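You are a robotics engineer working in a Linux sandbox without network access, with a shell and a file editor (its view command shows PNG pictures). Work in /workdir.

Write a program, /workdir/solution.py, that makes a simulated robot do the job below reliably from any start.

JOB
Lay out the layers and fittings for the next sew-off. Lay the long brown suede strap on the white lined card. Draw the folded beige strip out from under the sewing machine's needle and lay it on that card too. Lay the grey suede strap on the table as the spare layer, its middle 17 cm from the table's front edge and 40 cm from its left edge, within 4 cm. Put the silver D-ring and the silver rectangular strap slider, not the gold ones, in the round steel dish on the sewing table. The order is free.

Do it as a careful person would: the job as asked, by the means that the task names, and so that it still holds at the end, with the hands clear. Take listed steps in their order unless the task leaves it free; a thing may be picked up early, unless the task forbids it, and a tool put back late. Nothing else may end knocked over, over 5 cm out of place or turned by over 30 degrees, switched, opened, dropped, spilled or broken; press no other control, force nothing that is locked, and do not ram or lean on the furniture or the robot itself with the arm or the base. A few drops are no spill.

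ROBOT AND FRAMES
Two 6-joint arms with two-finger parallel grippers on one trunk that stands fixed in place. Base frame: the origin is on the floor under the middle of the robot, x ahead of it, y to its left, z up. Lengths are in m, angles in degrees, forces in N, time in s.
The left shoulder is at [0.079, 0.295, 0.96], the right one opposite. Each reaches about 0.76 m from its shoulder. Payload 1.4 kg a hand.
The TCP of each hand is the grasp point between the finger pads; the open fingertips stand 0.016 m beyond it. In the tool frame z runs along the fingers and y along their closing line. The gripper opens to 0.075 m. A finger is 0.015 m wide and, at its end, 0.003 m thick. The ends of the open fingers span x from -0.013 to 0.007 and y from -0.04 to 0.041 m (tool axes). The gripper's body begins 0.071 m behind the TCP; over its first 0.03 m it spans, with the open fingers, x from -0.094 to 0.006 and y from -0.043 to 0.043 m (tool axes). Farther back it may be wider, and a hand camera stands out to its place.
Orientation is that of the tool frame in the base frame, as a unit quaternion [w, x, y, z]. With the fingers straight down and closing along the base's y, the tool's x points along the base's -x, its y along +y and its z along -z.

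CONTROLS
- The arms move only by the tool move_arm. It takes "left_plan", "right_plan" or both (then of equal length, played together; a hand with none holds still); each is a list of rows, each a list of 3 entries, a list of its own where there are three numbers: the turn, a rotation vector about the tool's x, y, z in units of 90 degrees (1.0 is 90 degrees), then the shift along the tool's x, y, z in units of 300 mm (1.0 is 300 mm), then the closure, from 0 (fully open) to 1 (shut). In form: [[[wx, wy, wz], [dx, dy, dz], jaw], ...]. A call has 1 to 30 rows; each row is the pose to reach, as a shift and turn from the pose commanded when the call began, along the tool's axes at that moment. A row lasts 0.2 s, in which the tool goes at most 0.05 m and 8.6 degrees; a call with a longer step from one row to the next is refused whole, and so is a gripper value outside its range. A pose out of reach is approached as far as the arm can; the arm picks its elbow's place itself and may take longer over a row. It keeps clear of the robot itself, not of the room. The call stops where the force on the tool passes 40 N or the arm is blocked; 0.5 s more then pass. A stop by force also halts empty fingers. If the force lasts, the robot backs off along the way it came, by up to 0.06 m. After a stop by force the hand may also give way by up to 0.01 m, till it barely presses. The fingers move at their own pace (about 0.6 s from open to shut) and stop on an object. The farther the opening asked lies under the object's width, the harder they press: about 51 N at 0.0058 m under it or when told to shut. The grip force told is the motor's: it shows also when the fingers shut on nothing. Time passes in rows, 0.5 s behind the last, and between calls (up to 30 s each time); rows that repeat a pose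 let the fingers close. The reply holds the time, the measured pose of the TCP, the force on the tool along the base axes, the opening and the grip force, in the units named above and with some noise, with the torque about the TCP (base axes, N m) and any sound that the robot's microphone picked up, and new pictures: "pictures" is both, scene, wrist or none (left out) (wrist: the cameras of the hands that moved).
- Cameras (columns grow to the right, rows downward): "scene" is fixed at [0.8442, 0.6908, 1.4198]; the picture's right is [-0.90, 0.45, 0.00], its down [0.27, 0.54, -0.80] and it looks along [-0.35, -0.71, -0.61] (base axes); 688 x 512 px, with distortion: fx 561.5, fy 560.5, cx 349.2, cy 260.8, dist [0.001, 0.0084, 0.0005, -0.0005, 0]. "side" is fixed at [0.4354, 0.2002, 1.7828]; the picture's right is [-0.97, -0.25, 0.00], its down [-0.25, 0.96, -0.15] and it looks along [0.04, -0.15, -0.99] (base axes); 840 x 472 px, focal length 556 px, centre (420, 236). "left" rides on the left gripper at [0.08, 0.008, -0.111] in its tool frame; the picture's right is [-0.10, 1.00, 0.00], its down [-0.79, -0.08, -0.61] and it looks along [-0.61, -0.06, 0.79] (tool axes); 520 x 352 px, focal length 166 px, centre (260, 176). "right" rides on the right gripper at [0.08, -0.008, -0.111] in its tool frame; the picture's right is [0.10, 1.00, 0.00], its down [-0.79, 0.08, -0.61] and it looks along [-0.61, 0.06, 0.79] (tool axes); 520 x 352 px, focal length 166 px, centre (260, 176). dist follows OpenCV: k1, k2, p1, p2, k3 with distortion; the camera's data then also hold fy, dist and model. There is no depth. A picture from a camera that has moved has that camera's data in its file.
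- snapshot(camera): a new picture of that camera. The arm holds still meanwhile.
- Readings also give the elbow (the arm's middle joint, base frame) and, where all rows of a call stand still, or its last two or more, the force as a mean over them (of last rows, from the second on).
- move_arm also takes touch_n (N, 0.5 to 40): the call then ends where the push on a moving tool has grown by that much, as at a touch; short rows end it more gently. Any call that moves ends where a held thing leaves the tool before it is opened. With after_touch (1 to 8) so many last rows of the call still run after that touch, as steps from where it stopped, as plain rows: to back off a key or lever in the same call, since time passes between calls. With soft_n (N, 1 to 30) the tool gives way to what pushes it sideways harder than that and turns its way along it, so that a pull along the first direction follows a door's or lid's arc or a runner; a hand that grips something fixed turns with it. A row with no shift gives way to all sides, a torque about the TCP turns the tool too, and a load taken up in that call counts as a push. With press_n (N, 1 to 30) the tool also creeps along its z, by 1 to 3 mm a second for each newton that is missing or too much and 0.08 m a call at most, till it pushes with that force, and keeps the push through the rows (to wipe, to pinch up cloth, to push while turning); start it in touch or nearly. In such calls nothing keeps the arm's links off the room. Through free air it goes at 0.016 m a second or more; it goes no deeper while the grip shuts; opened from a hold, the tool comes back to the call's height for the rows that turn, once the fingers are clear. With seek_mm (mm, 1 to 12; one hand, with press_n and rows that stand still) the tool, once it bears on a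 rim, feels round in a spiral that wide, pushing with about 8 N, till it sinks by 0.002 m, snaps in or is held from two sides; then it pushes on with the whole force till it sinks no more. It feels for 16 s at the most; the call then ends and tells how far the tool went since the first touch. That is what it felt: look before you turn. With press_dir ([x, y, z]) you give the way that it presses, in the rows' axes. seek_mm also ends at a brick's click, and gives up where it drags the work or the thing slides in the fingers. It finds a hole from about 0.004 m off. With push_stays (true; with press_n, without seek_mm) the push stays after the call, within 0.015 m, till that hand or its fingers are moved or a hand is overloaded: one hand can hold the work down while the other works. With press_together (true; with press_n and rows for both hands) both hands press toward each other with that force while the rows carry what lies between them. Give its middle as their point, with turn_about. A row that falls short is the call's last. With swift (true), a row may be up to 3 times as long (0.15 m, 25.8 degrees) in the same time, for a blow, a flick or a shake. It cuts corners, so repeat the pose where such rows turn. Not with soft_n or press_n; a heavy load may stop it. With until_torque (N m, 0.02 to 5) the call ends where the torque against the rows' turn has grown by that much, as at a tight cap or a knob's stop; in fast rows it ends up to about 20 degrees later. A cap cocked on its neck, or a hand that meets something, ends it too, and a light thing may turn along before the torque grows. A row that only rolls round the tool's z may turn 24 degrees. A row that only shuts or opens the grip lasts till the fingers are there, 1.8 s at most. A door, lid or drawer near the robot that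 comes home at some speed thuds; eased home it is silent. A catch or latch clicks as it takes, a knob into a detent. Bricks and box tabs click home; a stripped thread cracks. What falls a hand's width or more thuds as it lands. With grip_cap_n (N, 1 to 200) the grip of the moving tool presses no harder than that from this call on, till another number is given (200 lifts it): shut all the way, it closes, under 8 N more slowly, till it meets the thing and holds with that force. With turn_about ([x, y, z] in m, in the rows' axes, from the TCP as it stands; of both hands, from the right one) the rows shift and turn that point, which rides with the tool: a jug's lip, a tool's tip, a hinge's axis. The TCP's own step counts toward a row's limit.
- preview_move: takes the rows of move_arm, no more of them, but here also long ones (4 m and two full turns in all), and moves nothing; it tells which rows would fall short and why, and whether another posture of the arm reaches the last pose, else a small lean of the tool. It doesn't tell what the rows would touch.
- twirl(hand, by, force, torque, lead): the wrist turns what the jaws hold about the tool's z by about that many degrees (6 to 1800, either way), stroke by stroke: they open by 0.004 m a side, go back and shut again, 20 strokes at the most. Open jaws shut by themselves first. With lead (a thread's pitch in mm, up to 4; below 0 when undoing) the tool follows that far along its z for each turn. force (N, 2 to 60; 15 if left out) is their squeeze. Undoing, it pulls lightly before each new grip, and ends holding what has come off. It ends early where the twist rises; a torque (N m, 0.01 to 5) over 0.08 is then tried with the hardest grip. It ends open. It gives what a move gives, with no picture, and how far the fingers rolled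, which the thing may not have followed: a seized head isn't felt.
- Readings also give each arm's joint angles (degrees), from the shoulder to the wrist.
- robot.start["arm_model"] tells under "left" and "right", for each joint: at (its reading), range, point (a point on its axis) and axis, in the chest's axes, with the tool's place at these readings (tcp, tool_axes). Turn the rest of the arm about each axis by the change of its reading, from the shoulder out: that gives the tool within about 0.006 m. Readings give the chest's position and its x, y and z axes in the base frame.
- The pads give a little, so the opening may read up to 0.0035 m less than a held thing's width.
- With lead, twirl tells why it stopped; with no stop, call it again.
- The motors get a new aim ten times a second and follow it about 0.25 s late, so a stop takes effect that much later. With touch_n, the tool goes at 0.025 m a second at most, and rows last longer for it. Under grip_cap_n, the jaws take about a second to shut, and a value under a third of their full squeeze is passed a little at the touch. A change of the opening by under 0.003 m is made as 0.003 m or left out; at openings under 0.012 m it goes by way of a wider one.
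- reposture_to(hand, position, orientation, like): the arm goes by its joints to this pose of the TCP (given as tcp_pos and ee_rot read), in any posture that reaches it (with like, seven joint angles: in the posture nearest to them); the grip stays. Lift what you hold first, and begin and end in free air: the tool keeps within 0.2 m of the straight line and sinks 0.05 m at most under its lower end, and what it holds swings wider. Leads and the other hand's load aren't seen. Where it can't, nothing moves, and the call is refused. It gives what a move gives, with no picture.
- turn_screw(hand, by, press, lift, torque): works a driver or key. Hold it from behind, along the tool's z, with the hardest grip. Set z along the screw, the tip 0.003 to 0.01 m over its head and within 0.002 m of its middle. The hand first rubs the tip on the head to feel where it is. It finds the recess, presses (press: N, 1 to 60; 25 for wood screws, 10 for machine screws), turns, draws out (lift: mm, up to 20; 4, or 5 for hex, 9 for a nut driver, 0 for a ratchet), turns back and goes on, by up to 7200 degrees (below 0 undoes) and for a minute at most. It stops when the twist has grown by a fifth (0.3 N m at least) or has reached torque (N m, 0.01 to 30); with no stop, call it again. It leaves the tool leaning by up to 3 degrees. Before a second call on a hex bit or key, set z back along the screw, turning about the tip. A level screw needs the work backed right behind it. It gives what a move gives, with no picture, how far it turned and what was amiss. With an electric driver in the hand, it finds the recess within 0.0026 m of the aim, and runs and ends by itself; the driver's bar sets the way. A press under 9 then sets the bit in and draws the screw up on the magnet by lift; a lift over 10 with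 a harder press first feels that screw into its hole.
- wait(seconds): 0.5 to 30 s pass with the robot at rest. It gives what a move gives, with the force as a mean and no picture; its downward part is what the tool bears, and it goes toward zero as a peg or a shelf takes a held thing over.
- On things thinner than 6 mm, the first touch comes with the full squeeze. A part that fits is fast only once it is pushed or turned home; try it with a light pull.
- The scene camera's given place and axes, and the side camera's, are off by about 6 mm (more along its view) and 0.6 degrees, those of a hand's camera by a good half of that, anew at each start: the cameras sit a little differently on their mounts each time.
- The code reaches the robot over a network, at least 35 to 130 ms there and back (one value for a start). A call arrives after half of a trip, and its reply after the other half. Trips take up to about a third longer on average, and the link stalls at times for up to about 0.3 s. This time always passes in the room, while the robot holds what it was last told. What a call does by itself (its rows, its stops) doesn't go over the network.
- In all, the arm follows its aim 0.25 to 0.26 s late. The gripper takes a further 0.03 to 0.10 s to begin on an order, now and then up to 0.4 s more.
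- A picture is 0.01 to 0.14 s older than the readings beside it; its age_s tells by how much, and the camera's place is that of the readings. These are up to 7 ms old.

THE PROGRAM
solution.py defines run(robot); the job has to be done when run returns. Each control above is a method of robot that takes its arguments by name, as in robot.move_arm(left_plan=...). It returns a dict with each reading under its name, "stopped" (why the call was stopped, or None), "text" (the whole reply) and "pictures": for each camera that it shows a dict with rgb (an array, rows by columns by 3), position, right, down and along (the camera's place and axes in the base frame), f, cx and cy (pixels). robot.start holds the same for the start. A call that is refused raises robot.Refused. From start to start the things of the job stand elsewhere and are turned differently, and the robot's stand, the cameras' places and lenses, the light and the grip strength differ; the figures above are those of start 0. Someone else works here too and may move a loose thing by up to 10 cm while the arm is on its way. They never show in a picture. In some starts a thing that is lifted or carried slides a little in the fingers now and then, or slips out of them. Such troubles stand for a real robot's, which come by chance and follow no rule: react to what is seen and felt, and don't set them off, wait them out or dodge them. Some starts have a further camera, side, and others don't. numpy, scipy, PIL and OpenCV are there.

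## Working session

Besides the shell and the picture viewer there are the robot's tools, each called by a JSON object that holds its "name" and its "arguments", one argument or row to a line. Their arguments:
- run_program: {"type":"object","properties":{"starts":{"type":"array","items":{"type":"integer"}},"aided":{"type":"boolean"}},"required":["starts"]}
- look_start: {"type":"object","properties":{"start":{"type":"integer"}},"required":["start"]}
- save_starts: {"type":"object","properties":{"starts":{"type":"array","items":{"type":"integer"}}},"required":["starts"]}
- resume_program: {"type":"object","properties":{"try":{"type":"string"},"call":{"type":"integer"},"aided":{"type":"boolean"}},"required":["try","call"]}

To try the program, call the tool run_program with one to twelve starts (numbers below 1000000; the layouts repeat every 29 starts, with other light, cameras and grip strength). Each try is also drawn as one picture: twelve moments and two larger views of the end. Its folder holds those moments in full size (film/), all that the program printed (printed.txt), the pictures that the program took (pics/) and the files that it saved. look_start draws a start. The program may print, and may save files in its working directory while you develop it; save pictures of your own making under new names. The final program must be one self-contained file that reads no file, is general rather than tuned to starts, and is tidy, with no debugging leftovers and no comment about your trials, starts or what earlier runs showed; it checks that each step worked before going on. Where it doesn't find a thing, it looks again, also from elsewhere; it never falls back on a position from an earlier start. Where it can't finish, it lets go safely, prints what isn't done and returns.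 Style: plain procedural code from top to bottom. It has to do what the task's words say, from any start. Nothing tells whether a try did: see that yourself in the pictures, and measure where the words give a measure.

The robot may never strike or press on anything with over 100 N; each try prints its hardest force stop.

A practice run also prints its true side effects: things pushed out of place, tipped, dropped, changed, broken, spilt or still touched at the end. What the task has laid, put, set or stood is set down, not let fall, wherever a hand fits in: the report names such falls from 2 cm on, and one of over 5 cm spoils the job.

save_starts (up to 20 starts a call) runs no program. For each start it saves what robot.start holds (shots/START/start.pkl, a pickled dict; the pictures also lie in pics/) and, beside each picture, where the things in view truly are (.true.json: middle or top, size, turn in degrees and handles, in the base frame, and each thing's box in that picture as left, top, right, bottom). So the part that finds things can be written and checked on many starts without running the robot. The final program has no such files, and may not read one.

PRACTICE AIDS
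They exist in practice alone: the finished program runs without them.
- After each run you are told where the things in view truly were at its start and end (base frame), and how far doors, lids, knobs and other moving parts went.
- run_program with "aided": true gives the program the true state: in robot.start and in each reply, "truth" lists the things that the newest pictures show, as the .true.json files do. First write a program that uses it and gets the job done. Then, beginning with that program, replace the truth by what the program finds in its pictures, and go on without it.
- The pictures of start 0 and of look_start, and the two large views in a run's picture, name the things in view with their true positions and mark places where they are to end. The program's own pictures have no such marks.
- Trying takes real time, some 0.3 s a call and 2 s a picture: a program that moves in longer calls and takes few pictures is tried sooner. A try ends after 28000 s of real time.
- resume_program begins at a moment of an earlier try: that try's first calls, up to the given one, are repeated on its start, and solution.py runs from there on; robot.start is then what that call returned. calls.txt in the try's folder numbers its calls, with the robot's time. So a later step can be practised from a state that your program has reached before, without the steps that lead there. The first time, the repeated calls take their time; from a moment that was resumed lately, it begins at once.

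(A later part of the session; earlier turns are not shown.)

```bash
cd /workdir/dev; cat p2_see.py
```

```text
# ---------------------------------------------------------------- pictures

def log_colours(rgb):
    logs = np.log(cv2.GaussianBlur(rgb.astype(np.float32), (0, 0), 0.5) + 4)
    bright = logs[..., :2].mean(-1)
    return np.stack([bright, logs[..., 2] - bright, logs[..., 0] - logs[..., 1]], -1)


def develop(world, name, shot):
    """A distortion-free picture, with its colours told relative to the table top's."""
    rgb = np.asarray(shot["rgb"])
    if shot.get("dist") is not None:
        lens = np.array([[shot["f"], 0, shot["cx"] - 0.5], [0, shot.get("fy", shot["f"]), shot["cy"] - 0.5], [0, 0, 1]])
        plain = lens.copy()
        plain[1, 1] = shot["f"]
        maps = cv2.initUndistortRectifyMap(lens, np.array(shot["dist"], float), None, plain, rgb.shape[1::-1], cv2.CV_32FC1)
        rgb = cv2.remap(rgb, *maps, cv2.INTER_LINEAR, borderMode=cv2.BORDER_REPLICATE)
    picture = {"name": name, "f": shot["f"], "centre": np.array([shot["cx"], shot["cy"]]) - 0.5,
               "position": np.array(shot["position"]), "colours": log_colours(rgb),
               "axes": np.column_stack([shot["right"], shot["down"], shot["along"]])}
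    if name in HANDS:
        tcp, tool = read_pose(world, name)
        picture.update(position=(picture["position"] - tcp) @ tool, axes=tool.T @ picture["axes"], joints=joints_of(world, name))
    picture["free"] = free_pixels(world, picture)
    sample = cv2.blur(picture["colours"], (4, 4))[::4, ::4].reshape(-1, 3)
    weight = np.exp(3 * np.minimum(sample[:, 0], np.percentile(sample[:, 0], 90)))
    weight *= picture["free"][::4, ::4].ravel()
    if TABLE in world:
        rows, columns = np.mgrid[:rgb.shape[0]:4, :rgb.shape[1]:4]
        spots = on_plane(camera_of(world, picture), np.c_[columns.ravel(), rows.ravel()], TABLE_Z)
        weight *= 0.02 + (inside_table(world[TABLE], spots) > 0.02) * (to_local(world[TABLE], spots)[:, 0] < 0.3)
    counts, blues, reds = np.histogram2d(sample[:, 1], sample[:, 2], (60, 60), ((-1.2, -0.2), (-0.15, 0.45)), weights=weight)
    blue, red = np.unravel_index(cv2.GaussianBlur(counts, (0, 0), 1.5).argmax(), counts.shape)
    near = (np.abs(sample[:, 1] - blues[blue]) < 0.06) & (np.abs(sample[:, 2] - reds[red]) < 0.04)
    picture["colours"] -= np.average(sample, 0, weights=weight * near + 1e-9).astype(np.float32)
    return picture


def joints_of(world, hand):
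    return np.radians(world["reading"][hand + "_joint angles"])[JOINTS]


def read_pose(world, hand):
    w, x, y, z = world["reading"][hand + "_ee_rot"]
    return np.array(world["reading"][hand + "_tcp_pos"]), Rotation.from_quat([x, y, z, w]).as_matrix()


def free_pixels(world, picture):
    """0 where the robot itself stands in the picture, else 1."""
    camera, free = camera_of(world, picture), np.ones(picture["colours"].shape[:2], np.uint8)
    for hand in HANDS:
        (centres,), radii = body_spheres(world["arms"][hand], joints_of(world, hand), world["reading"][hand + "_finger_gap"])
        for (x, y), depth, radius in zip(project(camera, centres), (centres - camera["position"]) @ camera["axes"][:, 2], radii):
            if depth > 1.5 * radius:
                cv2.circle(free, (int(x), int(y)), int(5 + camera["f"] * radius / depth), 0, -1)
    grid = np.stack(np.meshgrid([-1, 1], np.linspace(-1, 1, 15), [-1, 1]), -1).reshape(-1, 3)
    corners = project(camera, SHELF[0] + grid * (SHELF[1] + 0.01))
    corners = corners[corners[:, 0] > -5000].astype(np.int32)
    if len(corners):
        cv2.fillConvexPoly(free, cv2.convexHull(corners), 0)
    return free


def camera_of(world, picture):
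    """Where the picture's camera truly stood, as far as its errors are known."""
    if picture["name"] in HANDS:
        arm = world["arms"][picture["name"]]
        (tcp,), (rotation,) = forward(arm, picture["joints"])[:2]
        position = tcp + rotation @ (picture["position"] + arm["mount error"])
    else:
        error = world["camera errors"][picture["name"]]
        rotation, position = turn(error[:3]), picture["position"] + error[3:]
    return {"position": position, "axes": rotation @ picture["axes"], "f": picture["f"], "centre": picture["centre"]}


def project(camera, points):
    local = (points - camera["position"]) @ camera["axes"]
    ahead = local[..., 2:] > 0.01
    return np.where(ahead, camera["f"] * local[..., :2] / np.where(ahead, local[..., 2:], 1) + camera["centre"], -1e4)


def on_plane(camera, pixels, z):
    rays = at_height((pixels - camera["centre"]) / camera["f"], 1.0) @ camera["axes"].T
    length = (z - camera["position"][2]) / np.minimum(rays[..., 2], -1e-3)
    return camera["position"] + rays * length[..., None]


def sample_at(picture, pixels):
    """The colours at a grid of pixels, and whether each lies in the picture and clear of the robot."""
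    pixels = np.clip(pixels, -1e4, 1e4).astype(np.float32)
    colours = cv2.remap(picture["colours"], pixels, None, cv2.INTER_LINEAR, borderMode=cv2.BORDER_REPLICATE)
    return colours, cv2.remap(picture["free"], pixels, None, cv2.INTER_NEAREST) > 0


def top_view(world, picture, frame, low, high, step, z):
    """The picture laid onto a level plane: columns run along the frame's x, rows along its y."""
    camera = camera_of(world, picture)
    local = np.stack(np.meshgrid(np.arange(low[0], high[0], step), np.arange(low[1], high[1], step)), -1)
    points = at_height(to_base(frame, local), z)
    colours, seen = sample_at(picture, project(camera, points))
    seen &= pixel_size(camera, points) < 0.012
    return {"colours": colours, "shaded": colours, "seen": seen, "points": points, "step": step, "yaw": frame[2], "camera": camera}


def pixel_size(camera, points):
    """The length of level ground that one pixel covers at these points."""
    rays = points - camera["position"]
    depth = np.maximum(rays @ camera["axes"][:, 2], 1e-3)
    return depth / camera["f"] * np.sqrt(np.linalg.norm(rays, axis=-1) / np.abs(rays[..., 2]))


def smooth(image, sigma):
    """A wide Gaussian blur, done at a smaller size."""
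    small = cv2.resize(image, None, fx=min(1, 3 / sigma), fy=min(1, 3 / sigma), interpolation=cv2.INTER_AREA)
    return cv2.resize(cv2.GaussianBlur(small, (0, 0), min(sigma, 3)), image.shape[1::-1])


def table_view(world, picture, near, reach, step, z):
    """A top view round a spot, or of the table's front half, with shading and shadows taken out."""
    table = world[TABLE]
    middle = (0.22, -0.64) if near is None else to_local(table, near)
    half = np.array((0.26, 0.66) if near is None else (reach, reach))
    view = top_view(world, picture, table, middle - half, middle + half, step, z)
    colours, shade = view["colours"], 0
    view["seen"] &= inside_table(table, view["points"]) > -0.8 * (z - TABLE_Z)
    view["seen"] &= pixel_size(view["camera"], view["points"]) < 0.007
    for low, high in (((-0.7, -0.15, -0.04), (0.3, 0.07, 0.05)), ((-0.15, -0.05, -0.025), (0.2, 0.04, 0.025))):
        bare = view["seen"] & ((cv2.blur(colours - shade, (3, 3)) > low) & (cv2.blur(colours - shade, (3, 3)) < high)).all(-1)
        weight = bare.astype(np.float32)
        shade = smooth(colours * weight[..., None], 0.025 / step) / (smooth(weight, 0.025 / step)[..., None] + 0.005)
    view["colours"] = colours - shade
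    return view


# ---------------------------------------------------------------- finding things

def is_bare(colours):
    return ((colours > (-0.5, -0.12, -0.06)) & (colours < (0.4, 0.1, 0.06))).all(-1)


def best_fit(view, evidence, shape, reach, period, last=None):
    """Slide and turn a shape over the evidence; gives the best place, or the last if nearly as good, and its score."""
    size = int(reach / view["step"])
    grid = np.stack(np.meshgrid(*[np.arange(-size, size + 1) * view["step"]] * 2), -1)
    padded = np.pad(evidence.astype(np.float32), size)
    angles, corner = np.arange(0, period, 12 * DEG), np.zeros(2, int)
    for _ in range(2):
        scores = np.array([cv2.matchTemplate(padded, shape(to_local(np.array([0, 0, a]), grid)).astype(np.float32), cv2.TM_CCORR)
                           for a in angles])
        best, *cell = np.unravel_index(scores.argmax(), scores.shape)
        place = np.append(view["points"][tuple(corner + cell)][:2], angles[best] + view["yaw"])
        corner = np.maximum(np.array(cell) - 6, 0)
        padded = padded[corner[0]:cell[0] + 7 + 2 * size, corner[1]:cell[1] + 7 + 2 * size]
        angles = angles[best] + np.arange(-9, 9.1, 1.5) * DEG
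    if last is not None and (shape(to_local(last, view["points"])) * evidence).sum() > scores.max() - 0.12:
        place = last
    return place, float(scores.max())


def colour_evidence(view, name):
    """1 where the view has the thing's colour, -1 on bare table, 0 where something else hides both."""
    colours = cv2.GaussianBlur(view["shaded" if name == STRIP else "colours"], (0, 0), 0.002 / view["step"])
    if name == STRIP:
        pink = colours[..., 2] + 0.3 * colours[..., 1]
        return np.clip(pink / 0.012 - 1.6, -1, 1) * (pink < 0.11) * (colours[..., 0] > -0.9) * (colours[..., 1] < 0.08) * view["seen"]
    colours, wanted = colours @ SHADOW_PROOF, COLOUR[name] @ SHADOW_PROOF
    share = colours @ wanted / (wanted @ wanted)
    apart = np.linalg.norm(colours - np.clip(share, 0, 1.1)[..., None] * wanted, axis=-1)
    return np.clip(4 * share - 2, -1, 1) * (apart < 0.1 + 0.2 * np.linalg.norm(wanted)) * view["seen"]


def find_sheet(world, picture, name, near=None):
    """The card or a layer: a rectangle of its own colour, in part hidden by the layers that may lie on it."""
    view = table_view(world, picture, near, 0.2, 0.003 if near is None else 0.002, TABLE_Z + TOP[name])
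    view["seen"] &= ~behind_dish(world, view)
    evidence, half = colour_evidence(view, name), np.array(SIZE[name]) / 2
    if name == STRIP:
        evidence = evidence * ~on_offcuts(world, view)
    own, covered = evidence > 0.5, np.zeros(evidence.shape, bool)
    for cover in COVERS.get(name, ()):
        if near is not None and cover in world and CARD in world and footprint_distance(world, CARD, world[cover]) < 0.03:
            covered |= ~own & (colour_evidence(view, cover) > 0) & (footprint_distance(world, cover, view["points"]) < 0.04)

    def shape(local):
        distance = box_distance(local, half)
        return np.clip(0.5 - distance / view["step"], 0, 1) * view["step"] ** 2 / (4 * half.prod())

    place, score = best_fit(view, np.where(covered, 0.05, evidence), shape, 0.085, np.pi, world.get(name) if name == CARD else None)
    local = to_local(place, view["points"])
    distance = box_distance(local, half)
    inner, lane = distance < 0, own & (box_distance(local, half * [2, 1]) < 0)
    if not (own & inner).any():
        return {"place": place, "score": 0.0}
    if name == STRIP:  # its end curls up, so it looks longer than it is
        place[:2] = to_base(place, (local[lane][:, 0].mean(), 0))
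    score = (score + 0.45 * covered[inner].mean()) / max(view["seen"][inner].mean(), 0.6)
    score -= (own | (inside_table(world[TABLE], view["points"]) < 0))[(distance > 0.008) & (distance < 0.02)].mean()
    return {"place": place, "score": float(min(score, 0.25 + 5 * own[inner].mean()))}


def behind_dish(world, view):
    """Where the dish stands in a view, or hides what is behind it."""
    if DISH not in world:
        return np.zeros(view["seen"].shape, bool)
    rays = view["camera"]["position"] - view["points"]
    rim = view["points"] + rays * (TABLE_Z + DISH_HEIGHT - view["points"][..., 2:]) / rays[..., 2:]
    return np.minimum(footprint_distance(world, DISH, rim), footprint_distance(world, DISH, view["points"]) + 0.015) < 0


def find_offcuts(world, pictures):
    """The spots of the table on which other beige suede lies."""
    views = [table_view(world, picture, None, 0, 0.004, TABLE_Z + TOP[BROWN]) for picture in pictures]
    evidence = sum(colour_evidence(view, STRIP) / pixel_size(view["camera"], view["points"]) ** 2 for view in views)
    return views[0]["points"][cv2.medianBlur((evidence > 0).astype(np.uint8), 3) > 0][:, :2]


def on_offcuts(world, view):
    return KDTree(np.vstack([world["offcuts"], (0, 0)])).query(view["points"][..., :2], distance_upper_bound=0.01)[0] < 0.01


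def find_strip_end(world, pictures):
    """The strip's near end: beige at the height of the machine's bed in all the pictures, with the olive bed round it.

    Glare on the bed is told from the strip by being bluer. Views from low in front count less, as they tell
    the end's distance badly; those past the machine's head don't count.
    """
    table, step, suede, around, total = world[TABLE], 0.002, 0, 0, 0.005
    for picture in pictures:
        view = top_view(world, picture, table, (0.2, -1.3), (0.6, -0.2), step, BED_Z + 0.0075)
        rays = view["camera"]["position"] - view["points"]
        back, left = np.moveaxis(rays[..., :2] @ axes_of(table).T / rays[..., 2:], -1, 0)
        weight = view["seen"] * (back < np.maximum(0.03, 0.9 * left)) / (1 + 4 * back ** 2)
        weight = weight * np.minimum(1, 0.002 / pixel_size(view["camera"], view["points"])) ** 2
        bright, blue = view["colours"][..., 0], cv2.blur(view["colours"], (3, 3))[..., 1]
        beige = np.maximum(colour_evidence(view, STRIP), 0) * np.clip(5 * bright + 2.2, 0, 1) * np.clip(-25 * blue - 1.5, 0, 1)
        olive = np.clip(-10 * blue - 0.5, 0.3, 1)
        suede, around, total = suede + weight * beige, around + weight * (1 - beige) * olive, total + weight
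    x, y = np.meshgrid(*[np.arange(-0.07, 0.0701, step)] * 2)
    lane = np.abs(y) < SIZE[STRIP][1] / 2
    inner, ahead = lane & (x >= 0) & (x < 0.04), lane & (x < -0.01)
    outer = (x > -0.018) & (x < 0.03) & (np.abs(y) < 0.04) & ~inner
    shares = [cv2.filter2D(image / total, -1, mask / mask.sum()) for image, mask in ((suede, inner), (around, outer), (suede, ahead))]
    scores = shares[0] * shares[1] * (1 - shares[2]) ** 2
    if MACHINE in world:
        scores *= box_distance(to_local(world[MACHINE], view["points"]) + (0.03, 0), (0.06, 0.04)) < 0
    cell = np.unravel_index(scores.argmax(), scores.shape)
    return {"place": np.append(view["points"][cell][:2], table[2]), "score": scores[cell]}


def find_dish(world, picture, near=None):
    """The dish: a disc of bare steel at the height of its rim, seen from well above."""
    view = table_view(world, picture, near, 0.25, 0.003, TABLE_Z + DISH_HEIGHT)
    rays = view["camera"]["position"] - view["points"]
    seen = view["seen"] & (rays[..., 2] > 0.42 * np.linalg.norm(rays, axis=-1))
    bright, blue, red = np.moveaxis(cv2.GaussianBlur(view["colours"], (0, 0), 1.0), -1, 0)
    steel = (blue > 0.09) & (red < 0.05) & (bright > -1.3) & (bright < 0)
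    bare = (blue < 0.06) & (bright > -0.6)

    def shape(local):
        radius = np.linalg.norm(local, axis=-1)
        disc, rim = radius < DISH_RADIUS - 0.002, (radius > DISH_RADIUS + 0.003) & (radius < DISH_RADIUS + 0.02)
        return 0.7 * disc / disc.sum() - 0.3 * rim / rim.sum()

    place, score = best_fit(view, (steel * 1.0 - bare) * seen, shape, 0.1, 0.1, world.get(DISH) if near is not None else None)
    hidden = ~seen & (inside_table(world[TABLE], view["points"]) > 0)
    return {"place": place, "score": score / max(1 - np.abs(shape(to_local(place, view["points"])))[hidden].sum(), 0.6)}


def wire_distance(name, local):
    """Distance from the middle line of a fitting's wire."""
    x, y = local[..., 0], local[..., 1]
    if name == SLIDER:
        frame = np.abs(box_distance(local, np.array([0.0122, 0.0097])) - 0.004)
        return np.minimum(frame, np.hypot(x, np.maximum(np.abs(y) - 0.0137, 0)))
    bow = np.hypot(x, np.maximum(y + 0.003, 0)) - 0.0138
    return np.abs(np.maximum(bow, -0.0107 - y))


def fit_wire(view, evidence, name):
    """The place where a fitting's wire suits a small view best, and the correlation there."""
    blur = float(np.hypot(0.0014, 0.7 * pixel_size(view["camera"], view["points"].mean((0, 1)))))

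    def shape(local):
        wire, disc = np.exp(-0.5 * (wire_distance(name, local) / blur) ** 2), np.linalg.norm(local, axis=-1) < 0.025
        wire = (wire - wire[disc].mean()) * disc
        return wire / np.linalg.norm(wire)

    place, score = best_fit(view, evidence, shape, 0.025, 2 * np.pi if name == RING else np.pi)
    patch = evidence[np.linalg.norm(to_local(place, view["points"]), axis=-1) < 0.025]
    return {"place": place, "score": float(score / (np.linalg.norm(patch - patch.mean()) + 0.3))}


def find_fittings(world, picture, near=None):
    """The best silver D-ring and the best silver slider on the table, by name. Gold is told by being much yellower."""
    view = table_view(world, picture, near, 0.14, 0.001, TABLE_Z + TOP[RING])
    levels = np.clip(view["colours"] * 100 + 160, 0, 255).astype(np.uint8)
    apart = (levels - cv2.medianBlur(levels, 21).astype(np.float32)) / 100
    evidence = np.minimum(np.abs(apart[..., 0]) + 1.5 * np.maximum(apart[..., 1], 0), 0.5) * view["seen"]
    radius = np.hypot(*np.meshgrid(*[np.arange(-28, 29) * 0.001] * 2))
    hoop, around = (radius > 0.009) & (radius < 0.019), (radius > 0.022) & (radius < 0.028)
    promise = cv2.filter2D(evidence, -1, hoop / hoop.sum()) - cv2.filter2D(evidence, -1, around / around.sum())
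    bare = view["seen"] & is_bare(cv2.blur(view["colours"], (5, 5)))
    promise[cv2.filter2D(bare.astype(np.float32), -1, around / around.sum()) < 0.45] = 0
    promise[pixel_size(view["camera"], view["points"]) > 0.0025] = 0
    found = {}
    for _ in range(6):
        row, column = np.unravel_index(promise.argmax(), promise.shape)
        if promise[row, column] < 0.005:
            break
        cv2.circle(promise, (int(column), int(row)), 22, 0, -1)
        window = np.s_[max(row - 32, 0):row + 33, max(column - 32, 0):column + 33]
        fits = {name: fit_wire(dict(view, points=view["points"][window]), evidence[window], name) for name in FITTINGS}
        name = max(fits, key=lambda key: fits[key]["score"])
        wire = wire_distance(name, to_local(fits[name]["place"], view["points"][window])) < 0.003
        say("CAND", name, fits[name], view["colours"][window][wire].mean(0), pixel_size(view["camera"], view["points"][row, column])) if "cands" in world else 0
        bright, blue, _ = view["colours"][window][wire].mean(0)
        if bright > -0.8 and blue > -0.05 and (name not in found or fits[name]["score"] > found[name]["score"]):
            found[name] = fits[name]
    return found


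def find_in_dish(world, picture, name):
    """A fitting on the dish's shiny floor, apart from the other fitting: thin lines, be they bright or dark."""
    view = table_view(world, picture, world[DISH], 0.08, 0.001, TABLE_Z + DISH_FLOOR + TOP[name])
    bright, disc = view["colours"][..., 0].copy(), cv2.getStructuringElement(cv2.MORPH_ELLIPSE, (7, 7))
    lines = cv2.morphologyEx(bright, cv2.MORPH_CLOSE, disc) - cv2.morphologyEx(bright, cv2.MORPH_OPEN, disc)
    floor = view["seen"] & (footprint_distance(world, DISH, view["points"]) < -0.016)
    other = FITTINGS[name == RING]
    if other in world:
        floor &= footprint_distance(world, other, view["points"]) > 0.003
    return fit_wire(view, np.minimum(lines, 0.4) * floor, name)
```

```bash
cd /workdir/dev; cat p3_cal.py p4_move.py
```

```text
# ---------------------------------------------------------------- the table, and the errors of arms and cameras

def find_table(world, pictures):
    """The table's rough place: the rectangle of its size that holds most of its colour and least floor."""
    step, best = 0.01, (-np.inf, None)
    cells = tuple(int(side / step) for side in TABLE_SIZE)
    for yaw in np.arange(-80, 81, 2.5) * DEG:
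        evidence = 0
        for picture in pictures:
            view = top_view(world, picture, np.array([0, 0, yaw]), (-0.1, -1.5), (1.6, 1.5), step, TABLE_Z)
            sharpness = np.minimum(1, 0.003 / pixel_size(view["camera"], view["points"]))
            floor = (view["colours"][..., 0] < -0.3) & (view["colours"][..., 1] > 0.1)
            evidence = evidence + (is_bare(view["colours"]) - 0.6 * floor - 0.02) * view["seen"] * sharpness
        sums = cv2.boxFilter(evidence, -1, cells, anchor=(0, cells[1] - 1), normalize=False, borderType=cv2.BORDER_CONSTANT)
        cell = np.unravel_index(sums[:, :80].argmax(), sums[:, :80].shape)
        if sums[cell] > best[0]:
            best = sums[cell], np.append(view["points"][cell][:2], yaw)
    return best[1]


def outline(name):
    """Spots along a sheet's edges, or the table's front and left edge, and the inward normals there."""
    if name == TABLE:
        corners, spacing = np.array([[0.6, 0], [0, 0], [0, -1.2]]), 0.025
    else:
        corners, spacing = np.array(SIZE[name]) / 2 * [[1, 1], [-1, 1], [-1, -1], [1, -1], [1, 1]], 0.008
    spots, normals = [], []
    for start, end in zip(corners, corners[1:]):
        length = np.linalg.norm(end - start)
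        along = (end - start) / length
        for distance in np.arange(0.8 * spacing, length - spacing / 2, spacing):
            spots.append(start + distance * along)
            normals.append([-along[1], along[0]])
    return np.array(spots), np.array(normals)


def sight_edges(world, picture, name, place, search):
    """The pixels at which a thing's edges show, within so many pixels of where they are expected."""
    camera, (spots, normals) = camera_of(world, picture), outline(name)
    pixels, inner, beside = (project(camera, at_height(to_base(place, spots + nudge), TABLE_Z + TOP[name]))
                             for nudge in (0, 0.001 * normals, 0.001 * normals[:, ::-1]))
    across = (beside - pixels)[:, ::-1] * [1, -1]
    across *= (np.sign((across * (inner - pixels)).sum(1)) / (np.linalg.norm(across, axis=1) + 1e-9))[:, None]
    offsets = np.arange(-search - 2, search + 2.1, 0.5)
    colours, seen = sample_at(picture, pixels[:, None] + offsets[:, None] * across[:, None])
    wanted = COLOUR[name] * COLOUR_WEIGHT
    step = (colours[:, 8:] - colours[:, :-8]) * COLOUR_WEIGHT / np.linalg.norm(wanted)
    share = step @ wanted / np.linalg.norm(wanted)
    good = seen[:, 8:] & seen[:, :-8] & (share > 0.45) & (np.linalg.norm(step, axis=-1) < 1.2 * share)
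    good &= is_bare(colours[:, 8:]) if name == TABLE else is_bare(colours[:, :-8]) & (share < 1.6)
    slope = (colours[:, 5:-3] - colours[:, 3:-5]) * COLOUR_WEIGHT @ wanted * good
    peak = np.clip(slope.argmax(1), 1, slope.shape[1] - 2)
    before, top, after = (slope[np.arange(len(peak)), peak + k] for k in (-1, 0, 1))
    offset = offsets[4 + peak] + np.clip(0.25 * (before - after) / np.minimum(before - 2 * top + after, -1e-9), -0.25, 0.25)
    found = (before > 0) & (top > 0) & (after > 0)
    return {"name": name, "spots": spots[found], "across": across[found], "pixels": (pixels + offset[:, None] * across)[found]}


def adjust(world, pictures, sightings, tolerance):
    """Fit the errors of arms and cameras, and the places of table and sheets, to the sighted edges."""
    unknowns = [(world[name], np.array([1.0, 1.0, 3.0])) for name in (TABLE, CARD, BROWN, GREY) if name in world]
    free = 3 * len(unknowns)
    for arm in world["arms"].values():
        unknowns += [(arm["joint error"], np.full(6, 0.05)), (arm["shift"], np.full(3, 0.025))]
    unknowns += [(error, np.repeat([0.01, 0.008], 3)) for error in world["camera errors"].values()]
    spread = np.concatenate([scale for _, scale in unknowns])

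    def misses(values):
        for (target, _), part in zip(unknowns, np.split(values, np.cumsum([len(scale) for _, scale in unknowns]))):
            target[:] = part
        parts = []
        for picture, edges in zip(pictures, sightings):
            camera = camera_of(world, picture)
            for edge in edges:
                points = at_height(to_base(world[edge["name"]], edge["spots"]), TABLE_Z + TOP[edge["name"]])
                parts.append(((project(camera, points) - edge["pixels"]) * edge["across"]).sum(1))
        return np.concatenate(parts)

    values = np.concatenate([target for target, _ in unknowns])
    prior = np.diag(1 / spread ** 2)
    for scale in tolerance * np.array([4, 2, 1, 1]):
        miss = misses(values)
        jacobian = np.array([misses(values + nudge) - miss for nudge in 1e-6 * np.eye(len(values))]) / 1e-6
        weight = 0.15 / (1 + (miss / scale) ** 2)
        pull = prior[:, free:] @ values[free:]
        values = values - np.linalg.solve(jacobian * weight @ jacobian.T + prior, jacobian @ (weight * miss) + pull)
    misses(values)
    say("miss", np.median(np.abs(misses(values))).round(2)) if tolerance < 1 else 0


def measure_mount(arm, pictures):
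    """How far the hand camera sits from its given place, from where the open fingertips show."""
    brightest = np.max([np.exp(picture["colours"][..., 0]) for picture in pictures], 0)
    camera = dict(pictures[0])
    rows, targets = [0.2 * np.eye(3)], [np.zeros(3)]
    for corner in TIP_CORNERS:
        low = project(camera, corner).astype(int) - 14
        window = cv2.resize(brightest[low[1]:low[1] + 29, low[0]:low[0] + 29], None, fx=4, fy=4, interpolation=cv2.INTER_CUBIC)
        _, labels = cv2.connectedComponents((window < 0.55 * np.median(window[:20])).astype(np.uint8))
        row, column = np.nonzero(labels == labels[-1, window[-1].argmin()])
        if row.min() > 4:
            pixel = low + (np.array([column[row < row.min() + 6].mean(), row.min()]) + 0.5) / 4 - 0.5
            ray = camera["axes"] @ np.append((pixel - camera["centre"]) / camera["f"], 1)
            rows.append(np.eye(3) - np.outer(ray, ray) / (ray @ ray))
            targets.append(rows[-1] @ (corner - camera["position"]))
    arm["mount error"] = np.linalg.lstsq(np.vstack(rows), np.concatenate(targets), rcond=None)[0]


def note_best(world, name, finds, within):
    """Note the place on which most of these finds of a thing agree, from the best of them."""
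    finds = [found for found in finds if found]

    def support(found):
        return found["score"] + sum(other["score"] - 0.4 for other in finds if np.linalg.norm(other["place"][:2] - found["place"][:2]) < within)

    if finds:
        world[name] = max(finds, key=support)["place"].copy()


def calibrate(world, pictures):
    """Learn the errors of arms and cameras from pictures of the table's edges, the card and the straps.

    The grey strap has the floor's colour, so it is looked for only when the table's edges are well known.
    """
    for hand in HANDS:
        measure_mount(world["arms"][hand], [picture for picture in pictures if picture["name"] == hand])
    sightings = [[sight_edges(world, picture, TABLE, world[TABLE], 22)] for picture in pictures]
    for names in ((CARD, BROWN), (GREY,)):
        for name in names:
            finds = [find(world, picture, name) for picture in pictures]
            note_best(world, name, finds, 0.05)
            for picture, edges, found in zip(pictures, sightings, finds):
                if found and found["score"] > 0.4 and np.linalg.norm(found["place"][:2] - world[name][:2]) < 0.09:
                    place = np.append(found["place"][:2], world[name][2] + wrap(found["place"][2] - world[name][2], np.pi))
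                    edges.append(sight_edges(world, picture, name, place, 6))
        adjust(world, pictures, sightings, 3.0)
    for search in (7, 3):
        sightings = [[sight_edges(world, picture, name, world[name], search) for name in (TABLE, CARD, BROWN, GREY) if name in world]
                     for picture in pictures]
        adjust(world, pictures, sightings, search / 5)


# ---------------------------------------------------------------- planning poses and paths

def room_around(world, centres, radii):
    """The least distance of each pose's balls from the table, the shelf, the dish and the machine."""
    eased = centres + 0.015 * UP * (radii < 0.016)[:, None]
    distances = [np.maximum(eased[..., 2] - TABLE_Z, -inside_table(world[TABLE], centres)),
                 box_distance(centres - SHELF[0], SHELF[1])]
    if DISH in world:
        radius = np.linalg.norm(centres[..., :2] - world[DISH][:2], axis=-1)
        distances.append(np.hypot(radius - DISH_RADIUS + 0.002, np.maximum(centres[..., 2] - TABLE_Z - DISH_HEIGHT, 0)))
    if MACHINE in world:
        local = at_height(to_local(world[MACHINE], centres), 0)
        for (low, high), heights in zip(MACHINE_BOXES, (eased, centres, centres, centres)):
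            distances.append(box_distance(local + heights * UP - (low + high) / 2, (high - low) / 2))
    else:
        distances.append(np.maximum(0.3 - to_local(world[TABLE], centres)[..., 0], centres[..., 2] - 1.15))
    return (np.min(distances, 0) - radii).min(-1)


def pose_costs(world, hand, tips, tools, gap=FULL_GAP, margin=0.013):
    """How awkward each pose is: near the joints' limits or near something; infinite if it can't be taken."""
    arm = world["arms"][hand]
    joints, reached = inverse(arm, tips, tools)
    centres, radii = body_spheres(arm, joints, gap)
    own = np.linalg.norm(centres[:, :-14, None] - centres[:, None, -6:], axis=-1) - radii[:-14, None] - radii[-6:]
    room = np.minimum(room_around(world, centres, radii), own.min((1, 2)))
    slack = np.minimum(joints - arm["range"][:, 0], arm["range"][:, 1] - joints) - np.radians([0, 0, 15, 0, 10, 0])
    costs = np.maximum(1 - slack / np.radians([15, 15, 22, 15, 15, 15]), 0).sum(1)
    costs += 100 * np.maximum(margin - room, 0) + 200 * np.maximum(0.003 - room, 0)
    return np.where(reached & (room > -0.001), costs, np.inf)


def grid_of(*values):
    return [axis.ravel() for axis in np.meshgrid(*values, indexing="ij")]


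def plan_look(world, hand, spot, distance, heading, tilt):
    """Cost and pose for seeing a spot ahead of the fingertips and past the shelf, as near to this heading and tilt as can be."""
    swings, tilts = grid_of(np.arange(-120, 121, 15) * DEG, np.arange(-20, 51, 10) * DEG)
    tools = hand_axes(heading + swings, tilts)
    sights = tools @ (distance * np.array([-0.29, 0, 0.957]))
    tips = spot - sights - tools @ (CAMERA - TIP)
    passing = spot + sights * (SHELF[:, 2].sum() - spot[2]) / sights[:, 2:]
    costs = pose_costs(world, hand, tips, tools, margin=0.035) + np.abs(swings) + 2 * np.abs(tilts - tilt)
    costs += 40 * np.maximum(0.07 - box_distance(passing - SHELF[0], SHELF[1]), 0)
    best = costs.argmin()
    return costs[best], tips[best], tools[best]


def plan_path(world, hand, goal, height):
    """Rows of joints on the way to the goal: straight and at this height, but bent up and back round what is in the way."""
    arm, start, share = world["arms"][hand], joints_of(world, hand), np.linspace(0, 1, 41)[:, None]
    joints = start + share * (goal - start)
    tcps, tools = forward(arm, joints)[:2]
    swept, foot = tcps + tools @ TIP, arm["point"][0, :2]
    tips = swept[0] + share * (swept[-1] - swept[0])
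    radius = np.linalg.norm(tips[:, :2] - foot, axis=1, keepdims=True)
    tips[:, :2] = foot + (tips[:, :2] - foot) * np.maximum(1, min(radius[0, 0], radius[-1, 0], 0.33) / radius)
    tips[:, 2] = np.maximum(tips[:, 2], TABLE_Z + height)
    centres, radii = body_spheres(arm, joints, gap_of(world, hand), world["load"])
    margin = np.minimum(0.016, np.min(room_around(world, centres[[0, -1]], radii) - 0.001 + 0.1 * np.c_[share, 1 - share], 1))
    amounts, detours = np.arange(0, 0.2, 0.005), []
    for way in (UP, np.append(-axes_of(world[TABLE])[0], 0.7)):
        clear = room_around(world, centres + (tips - swept)[:, None] + amounts[:, None, None, None] * way, radii) > margin
        needed = (amounts[clear.argmax(0)] - np.maximum(np.linalg.norm(tips[:, None] - tips, axis=-1) - 0.015, 0)).max(1)
        if clear.any(0).all():
            detours.append(needed[:, None] * way)
    if not detours:
        raise RuntimeError("there is no clear path for the %s hand" % hand)
    detour = min(detours, key=lambda shifts: np.abs(shifts * [2, 2, 1]).max())
    say("  detour", detour[np.abs(detour).sum(1).argmax()].round(3)) if np.abs(detour).max() > 0.04 else 0
    return np.vstack([start, inverse(arm, tips + detour, tools, joints, min(start[2], goal[2], STEADY_BEND))[0], goal])


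# ---------------------------------------------------------------- moving

def tip_pose(arm, joints):
    """Where the fingertips truly are at these joint readings, and the tool's axes."""
    (tcp,), (tool,) = forward(arm, joints)[:2]
    return tcp + tool @ TIP, tool


def pose_of(world, hand):
    return tip_pose(world["arms"][hand], joints_of(world, hand))


def send(world, hand, rows, **options):
    """Play rows on one hand; tells whether it got through all of them. If not, its command becomes the pose it has."""
    robot = world["robot"]
    reading = world["reading"] = robot.move_arm(**{hand + "_plan": rows}, **options)
    if not reading["stopped"] and "out of reach" not in reading["text"]:
        return True
    say("SHORT", [line for line in reading["text"].split("\n") if "out of reach" in line])
    world["command"][hand] = joints_of(world, hand)
    if reading["stopped"]:
        raise RuntimeError("the %s hand was stopped (%s)" % (hand, reading["stopped"]))
    world["reading"] = robot.reposture_to(hand=hand, position=reading[hand + "_tcp_pos"], orientation=reading[hand + "_ee_rot"],
                                          like=reading[hand + "_joint angles"])
    return False


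def follow(world, hand, path, step):
    """Lead the arm's command through rows of joint readings, easing in and out; tells whether it got through.

    A row goes one step at most, and less where the elbow is nearly straight.
    """
    path = np.vstack([world["command"][hand], path])
    tcps, tools = forward(world["arms"][hand], path, False)[:2]
    turns = np.linalg.norm(turn_vector(tools[1:] @ tools[:-1].transpose(0, 2, 1)), axis=1)
    bends = np.abs(np.diff(np.log(np.maximum(path[:, 2] / DEG - 10, 5))))
    lengths = np.max([np.linalg.norm(np.diff(tcps, axis=0), axis=1) / step, turns / min(8 * DEG, 6 * step), bends / 0.12], 0)
    progress = np.append(0, np.cumsum(lengths + 1e-6))
    stops = np.linspace(0, progress[-1], int(np.ceil(progress[-1] / 19)) + 1)
    for first, last in zip(stops, stops[1:]):
        phases = np.linspace(0, np.pi, int(np.ceil((last - first) * np.pi / 2)) + 1)
        marks = np.minimum(first + (last - first) * (1 - np.cos(phases)) / 2, last)
        places = np.transpose([np.interp(marks, progress, column) for column in tcps.T])
        axes = Slerp(progress, Rotation.from_matrix(tools))(marks).as_matrix()
        spins, shifts = turn_vector(axes[0].T @ axes[1:]) / (90 * DEG), (places[1:] - places[0]) @ axes[0] / 0.3
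        if not send(world, hand, [[spin, shift, world["jaw"][hand]] for spin, shift in zip(spins.tolist(), shifts.tolist())]):
            return False
    world["command"][hand] = path[-1]
    return True


def joints_for(world, hand, tip, tool):
    (joints,), _ = inverse(world["arms"][hand], tip, tool)
    if np.linalg.norm(tip_pose(world["arms"][hand], joints)[0] - tip) > 0.01:
        raise RuntimeError("the %s hand can't reach its pose" % hand)
    return joints


def slide(world, hand, tip, tool, step=0.015):
    """Command a straight move to a pose, which ends any pressing."""
    follow(world, hand, joints_for(world, hand, tip, tool), step)


def nudge(world, hand, tip, tool):
    """Add to the command what the soft joints fall short of a pose by, as far as their ranges allow."""
    arm, command = world["arms"][hand], world["command"][hand]
    (now, axes), (aim, aim_axes) = pose_of(world, hand), tip_pose(arm, command)
    follow(world, hand, inverse(arm, aim + tip - now, tool @ axes.T @ aim_axes, command[None])[0], 0.015)


def settle(world, hand, tip, tool, within):
    for _ in range(4):
        now, axes = pose_of(world, hand)
        if np.linalg.norm(tip - now) < within and np.linalg.norm(turn_vector(tool @ axes.T)) < 8 * within:
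            return
        nudge(world, hand, tip, tool)
    if np.linalg.norm(tip - pose_of(world, hand)[0]) > within + 0.01:
        raise RuntimeError("the %s hand doesn't get to its pose" % hand)


def go_to(world, hand, joints, height, step):
    if not any(follow(world, hand, plan_path(world, hand, joints, height), step) for _ in range(3)):
        raise RuntimeError("the %s arm doesn't get through" % hand)


def travel(world, hand, tip, tool, height=0.06, within=0.02):
    """Go to a pose by a clear path, with the other arm out of the way."""
    other, joints = HANDS[hand == "left"], joints_for(world, hand, tip, tool)
    if not world["parked"][other]:
        park(world, other)
    world["parked"][hand] = False
    go_to(world, hand, joints, height, 0.025 if world["load"] else 0.045)
    settle(world, hand, *tip_pose(world["arms"][hand], joints), within)


def park(world, hand):
    """Fold the arm away to its own side, well above the table."""
    go_to(world, hand, PARKED, 0.06, 0.048)
    world["parked"][hand] = True


def park_both(world):
    for hand in HANDS:
        if not world["parked"][hand]:
            attempt(park, world, hand)


def set_gap(world, hand, gap, squeeze=FULL_SQUEEZE):
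    """Open or shut the fingers."""
    jaw = float(np.clip(1 - gap / FULL_GAP, 0, 1))
    if jaw != world["jaw"][hand]:
        world["jaw"][hand] = jaw
        send(world, hand, [[[0, 0, 0], [0, 0, 0], jaw]] * 2, grip_cap_n=squeeze)


def gap_of(world, hand):
    return world["reading"][hand + "_finger_gap"]


def touch_down(world, hand, tip, tool, below, above):
    """Sink to a pose in small steps till the hand stops following, within so much below and above the pose."""
    stalls, lag, height = 0, 0, pose_of(world, hand)[0][2] - tip[2]
    while height > -below and lag < 0.035 and (height > above or stalls < (1 if height < 0.002 else 2)):
        nudge(world, hand, tip + (height - 0.005) * UP, tool)
        before, height = height, pose_of(world, hand)[0][2] - tip[2]
        stalls, lag = stalls + 1 if before - height < 0.0012 else 0, lag + 0.005 - (before - height)
    say("touch", (pose_of(world, hand)[0] - tip).round(4), stalls, round(lag, 3))
    return height


def ease_up(world, hand, tool, rise):
    """Stop pressing, and make sure that the hand has risen this little."""
    tip = pose_of(world, hand)[0] + rise * UP
    slide(world, hand, tip, tool)
    for _ in range(4):
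        if pose_of(world, hand)[0][2] < tip[2] - 0.002:
            nudge(world, hand, tip, tool)


def back_off(world, hand, distance):
    """Draw the hand back along its fingers, or straight up where the arm can't do that."""
    tip, tool = pose_of(world, hand)
    for away in (tip - distance * tool[:, 2], tip + distance * UP, tip + distance / 3 * UP):
        if np.isfinite(pose_costs(world, hand, away[None], tool[None], gap_of(world, hand))[0]):
            return slide(world, hand, away, tool)


def wait(world, seconds):
    world["reading"] = world["robot"].wait(seconds=seconds)


def take_picture(world, camera):
    """A new picture; a hand is first given time to stop swinging."""
    if camera in HANDS:
        wait(world, 1.0)
    return develop(world, camera, world["robot"].snapshot(camera=camera)["pictures"][camera])
```

```bash
cd /workdir/dev; cat p5_plan.py; cat devwrap.py; cat t_d.py; cat t_see.py | head -70
```

```text
# ---------------------------------------------------------------- choosing how to pinch and where to lay

def things_besides(world, name):
    return [other for other in SIZE if other != name and other in world]


def free_room(world, name, middles, yaw):
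    """How far a thing would lie from other things and from the table's edge, with its middle at each spot."""
    grid = np.stack(np.meshgrid(np.linspace(-0.5, 0.5, 9), [-0.5, 0, 0.5]), -1).reshape(-1, 1, 2)
    points = middles + to_base(np.array([0, 0, yaw]), grid * SIZE[name])
    distances = [footprint_distance(world, other, points) for other in things_besides(world, name)]
    return np.min([inside_table(world[TABLE], points), *distances], (0, 1))


def goal_of(world, name, aside=0.0):
    """Where a thing is to lie: its place, the height there, and how much its direction matters.

    The strip and the brown strap lie side by side along the card, or further apart by the given distance.
    """
    table = world[TABLE]
    if name in FITTINGS:
        place = np.append(world[DISH][:2] + (0.022 if name == RING else -0.022) * axes_of(table)[1], 0)
        return {"place": place, "z": TABLE_Z + DISH_FLOOR, "aligned": 0}
    if name == GREY:
        shifts = np.transpose(grid_of(*[np.arange(-3, 4) * 0.006] * 2))
        middles = to_base(table, SPARE_SPOT + shifts)
        merits = np.minimum(free_room(world, GREY, middles, table[2]), 0.012) - 0.5 * np.linalg.norm(shifts, axis=1)
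        return {"place": np.append(middles[merits.argmax()], table[2]), "z": TABLE_Z, "aligned": 1}
    other = to_local(world[CARD], world.get(STRIP if name == BROWN else BROWN, table))[1]
    across = -np.copysign(np.clip(0.040 - abs(other), 0.017, 0.021) + aside, other)
    return {"place": np.append(to_base(world[CARD], (0, across)), world[CARD][2]), "z": TABLE_Z + TOP[CARD], "aligned": 4}


def choice(choices, costs):
    return {key: values[costs.argmin()] for key, values in dict(choices, cost=costs).items()}


def swings_to(world, hand, tools):
    return np.linalg.norm(turn_vector(tools @ pose_of(world, hand)[1].T), axis=1)


def pinch_choices(world, hand, name):
    """Ways to pinch a thing that lies on the table: a fitting by its sides, a layer across its width."""
    place, fitting = world[name], name in FITTINGS
    if fitting:
        turns, skews, offsets, tilts = grid_of(np.arange(4) * 90 * DEG, np.arange(-30, 31, 15) * DEG, [0.0], TILTS)
    else:
        turns, skews, offsets, tilts = grid_of([0, np.pi], np.arange(-15, 16, 15) * DEG, np.arange(-2, 3) * 0.02, TILTS)
    tools = hand_axes(place[2] + turns + skews, tilts)
    tips = at_height(to_base(place, np.c_[offsets, 0 * offsets]), TABLE_Z)
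    widths = np.abs(np.c_[np.sin(turns + skews), np.cos(turns + skews)]) @ (SIZE[name] if fitting else (0.015, SIZE[name][1]))
    gaps = np.minimum(widths + 0.022, FULL_GAP)
    costs = pose_costs(world, hand, tips, tools, gaps.mean()) + 2.5 * np.abs(skews) + 20 * np.abs(offsets) + 2 * (tilts - 5 * DEG) ** 2
    costs += 0.05 * swings_to(world, hand, tools)
    swept = tips[:, :2] + (np.linspace(-0.5, 0.5, 9)[:, None] * (gaps + 0.006))[..., None] * tools[:, :2, 1]
    costs += 100 * np.maximum(0.008 - inside_table(world[TABLE], swept).min(0), 0)
    for other in things_besides(world, name):
        if other != DISH:
            costs += np.clip(0.016 - footprint_distance(world, other, swept).min(0), 0, 0.02) * (60 if other == CARD else 150)
    return {"cost": costs, "tip": tips, "tool": tools, "tilt": tilts, "gap": gaps, "offset": offsets * np.cos(turns)}


def path_of(world, step):
    """The hand's shifts from where it pinches the strip in this step."""
    return [np.append(-drawn * axes_of(world[MACHINE])[0], lifted) for drawn, lifted in step["path"]]


def bed_choices(world, hand, step):
    """Ways to pinch the strip on the machine's bed, with the hand tilted so far that it clears the machine's head."""
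    skews, tilts, depths = grid_of(np.arange(-40, 41, 5) * DEG, step["tilt"] + np.arange(-10, 17, 2) * DEG, step["depths"])
    tips = at_height(to_base(world["strip end"], np.c_[depths, 0 * depths]), world["bed level"] - 0.008 * (step is LIFT))
    tools = hand_axes(world[MACHINE][2] + skews, tilts)
    shallow = depths.max() - depths + SIZE[STRIP][1] / 2 * np.abs(np.sin(skews))
    costs = 1.5 * np.abs(skews) + (100 * shallow) ** 2 + 2 * np.abs(tilts - step["tilt"])
    costs += pose_costs(world, hand, tips, tools, 0.062)
    costs += 0.3 * sum(pose_costs(world, hand, tips + shift, tools, 0.04) for shift in path_of(world, step))
    return {"cost": costs, "tip": tips, "tool": tools, "tilt": tilts, "gap": 0.062 + 0 * tilts, "offset": depths - SIZE[STRIP][0] / 2}


def lay_choices(world, hand, goal, offset):
    """Ways to lay a thing that is held so far ahead of its middle."""
    turns, tilts, leans = grid_of(np.arange(0, 360, 10) * DEG, TILTS, np.array([-12, 0, 12]) * DEG)
    headings = goal["place"][2] + turns
    tools = hand_axes(headings, tilts, leans)
    tips = at_height(goal["place"][:2] + offset * np.c_[np.cos(headings), np.sin(headings)], goal["z"])
    costs = pose_costs(world, hand, tips, tools, 0.03) + 4 * np.abs(leans) + goal["aligned"] * np.abs(np.sin(turns))
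    return {"cost": costs, "tip": tips, "tool": tools, "tilt": tilts, "heading": headings}


def plan_lay(world, hand, goal, pinch):
    """The best way to lay what this pinch holds, keeping it as level as it lay."""
    lays = lay_choices(world, hand, goal, pinch["offset"])
    return choice(lays, lays["cost"] + 3 * np.abs(lays["tilt"] - pinch["tilt"]) + 0.1 * swings_to(world, hand, lays["tool"]))


def plan_pinch(world, name, hands=HANDS, step=None):
    """The best hand and pinch, on the table or for a step on the machine's bed.

    One that can't go on to the thing's goal is taken only for want of another.
    """
    plans = []
    for hand in hands:
        pinches = bed_choices(world, hand, step) if step else pinch_choices(world, hand, name)
        lays = lay_choices(world, hand, goal_of(world, name), -0.02 if step else 0.0)
        tipped = (step is not DRAW) * np.abs(lays["tilt"] - pinches["tilt"][:, None])
        plans.append(dict(choice(pinches, pinches["cost"] + np.minimum((lays["cost"] + 3 * tipped).min(1), 8)), hand=hand))
    pinch = min(plans, key=lambda plan: plan["cost"] + 0.2 * world["parked"][plan["hand"]])
    say("pinch", name, pinch["hand"], "cost %.1f tilt %d offset %.3f" % (pinch["cost"], pinch["tilt"] / DEG, pinch["offset"]))
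    if not np.isfinite(pinch["cost"]):
        raise RuntimeError("no hand can get at the %s" % name)
    return pinch


def plan_stopover(world, hand, name, pinch):
    """A way to lay a held thing on a free spot of the table, as near to both arms as can be."""
    middles = to_base(world[TABLE], np.transpose(grid_of(np.arange(0.06, 0.21, 0.02), np.arange(-1.3, -0.1, 0.03))))
    middles = middles[free_room(world, name, middles, world[TABLE][2]) > 0.025]
    far = np.max([np.linalg.norm(middles - arm["point"][0, :2], axis=1) for arm in world["arms"].values()], 0)
    for middle in middles[far.argsort()[::3]]:
        lay = plan_lay(world, hand, {"place": np.append(middle, world[TABLE][2]), "z": TABLE_Z, "aligned": 4}, pinch)
        if lay["cost"] < 3:
            return lay
    raise RuntimeError("there is no free spot for the %s" % name)




# ======== development only
import pickle, time, traceback
DEV = {"log": [], "t0": time.time()}
np.set_printoptions(suppress=True, linewidth=200, precision=4)
def say(*a):
    print(len(DEV["log"]), *a, file=open("say.txt", "a"))
class _Spy:
    def __init__(self, robot):
        self._r = robot; self.start = robot.start; self.Refused = robot.Refused
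        DEV["log"].append(("start", {}, robot.start, None))
    def __getattr__(self, name):
        def call(**k):
            r = getattr(self._r, name)(**k)
            w = DEV.get("world", {})
            snap = pickle.loads(pickle.dumps({a: b for a, b in w.items() if a not in ("robot", "reading", "pictures")})) if name == "snapshot" or r.get("stopped") else None
            DEV["log"].append((name, k, r, snap))
            if r.get("stopped") and "as much as was asked" not in r["stopped"]: say("STOP", r["stopped"][:200])
            return r
        return call
_run = run
_print = print
def print(*a, **k):
    _print(*a, **k)
    if "file" not in k: say("PRINT", *a)
def run(robot):
    try:
        _run(_Spy(robot))
    except Exception:
        say(traceback.format_exc()); _print(traceback.format_exc()[-400:])
    finally:
        say("cpu", round(time.process_time()), "real", round(time.time() - DEV["t0"]))
        pickle.dump(DEV["log"], open("log.pkl", "wb"))
from t_see import *
import re, multiprocessing as mp
cv2.setNumThreads(1)
def one(run):
    L=pickle.load(open(run+'/log.pkl','rb')); T=open(run+'/say.txt').read(); out=[]; true=None; rng=np.random.default_rng(1)
    lays=[int(a) for a in re.findall(r'(\d+) lay cost',T)]; first=int(re.search(r'(\d+) miss',T).group(1)); last=int(re.search(r'(\d+) ===== beige',T).group(1))
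    for i,l in enumerate(L[:last]):
        for t in l[2].get('truth') or []:
            if t['name']=='fittings dish': true=np.array(t['centre'][:2])
        if l[0]=='snapshot':
            w,p=at(L,i)
            if DISH not in w: continue
            kind='survey' if i<first else 'hover' if any(0<=i-a<=4 for a in lays) and p['name'] in HANDS else 'other'
            f=find_dish(w,p,w[DISH] if i>=first else None); out.append((kind,f['score'],np.linalg.norm(f['place'][:2]-true),run[14:],i,p['name']))
            if i>=first:
                near=true+np.array([0,rng.choice([-0.36,0.36])]); f=find_dish(w,p,near); out.append(('absent',f['score'],np.linalg.norm(f['place'][:2]-true),run[14:],i,p['name']))
    return out
runs=[r for p in ('025','027','031') for r in sorted(glob.glob('/workdir/runs/'+p+'*')) if '217' not in r]
with mp.Pool(2) as P: A=[a for o in P.map(one,runs) for a in o]
for kind in ('survey','hover','other','absent'):
    B=[a for a in A if a[0]==kind]; lim=0.06 if kind=='survey' else 0.02
    good=[a for a in B if a[2]<lim]; bad=sorted([a for a in B if a[2]>=lim],key=lambda a:-a[1])
    print(kind,len(good),len(bad),'good',np.percentile([a[1] for a in good] or [0],[0,5,25,50,90]).round(2),'err',np.percentile([a[2]*1000 for a in good if a[1]>0.6] or [0],[50,95,100]).round(),'bad',[(round(float(a[1]),2),round(a[2]*1000),a[3][-3:],a[4],a[5]) for a in bad[:5]])
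import sys,time
sys.path.insert(0,'/workdir/dev')
from common import *
from geo import tabletf
for _f in ('p1_base.py','p2_see.py','p3_cal.py','p4_move.py','p5_plan.py','p6_job.py'): exec(compile(open('/workdir/dev/'+_f).read(),_f,'exec'))
def say(*a): pass
def mkworld(d,s=None):
    w={'reading':d,'arms':{h:read_arm(d,h) for h in HANDS},'camera errors':{'scene':np.zeros(6),'side':np.zeros(6)}}
    if s is not None:
        T=tabletf(s); o=T([-0.01,0.76,0]); v=T([1,0,0])-T([0,0,0]); w['table']=np.array([o[0],o[1],np.arctan2(v[1],v[0])])
    return w
def places(s):
    T=tabletf(s); o={}
    for t in truth(s):
        n={'job card':CARD,'D-ring':RING,'strap slider':SLIDER,'fittings dish':DISH}.get(t['name'])
        if n: o[n]=np.array([*t['centre'][:2],t['yaw']*DEG])
        if t['name']=='suede strap':
            c=np.array(t['own_corners']); v=c[2]-c[1]
            o[BROWN if np.linalg.norm(T([0.16,0.36,0.76])-t['centre'])<0.03 else GREY]=np.array([*t['centre'][:2],np.arctan2(v[1],v[0])])
    return o
if __name__=='__main__':
  for s in range(int(sys.argv[1]),int(sys.argv[2])):
    d=load(s); w=mkworld(d,s); tr=places(s)
    for cam in sys.argv[3:]:
        t0=time.time(); p=develop(w,cam,d['pictures'][cam])
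        f={n:find_sheet(w,p,n) for n in (CARD,BROWN,GREY)}; f[DISH]=find_dish(w,p); f.update(find_fittings(w,p))
        out=[]
        for n in (CARD,BROWN,GREY,DISH,RING,SLIDER):
            if n not in f: out.append('   --------   '); continue
            e=f[n]['place']-tr[n]; dd=np.linalg.norm(e[:2])*1000
            out.append('%.2f%s%3d/%3d'%(f[n]['score'],'!!' if dd>45 else '  ',dd,0 if n==DISH else wrap(e[2],2*np.pi if n==RING else np.pi)/DEG))
        print('%2d %5s'%(s,cam),' |'.join(out),'%.1f'%(time.time()-t0))
def getlog(run):
    run=glob.glob('/workdir/runs/'+run+'*')[0]; return pickle.load(open(run+'/log.pkl','rb'))
def at(L,i):
    """world and developed picture at snapshot call i"""
    w=pickle.loads(pickle.dumps(L[i][3])); w['reading']=[l[2] for l in L[:i] if 'left_tcp_pos' in l[2]][-1]
    (c,sh),=L[i][2]['pictures'].items()
    return w,develop(w,c,sh)
def showview(v):
    c=v['colours']; return (np.clip(np.stack([c[...,0]*0.7+0.6,c[...,1]*2+0.4,c[...,2]*3+0.4],-1),0,1)*255*v['seen'][...,None]).astype(np.uint8)
def showev(e,k=1):
    return np.repeat((np.clip(e*k,-1,1)*127+128).astype(np.uint8)[...,None],3,-1)
```

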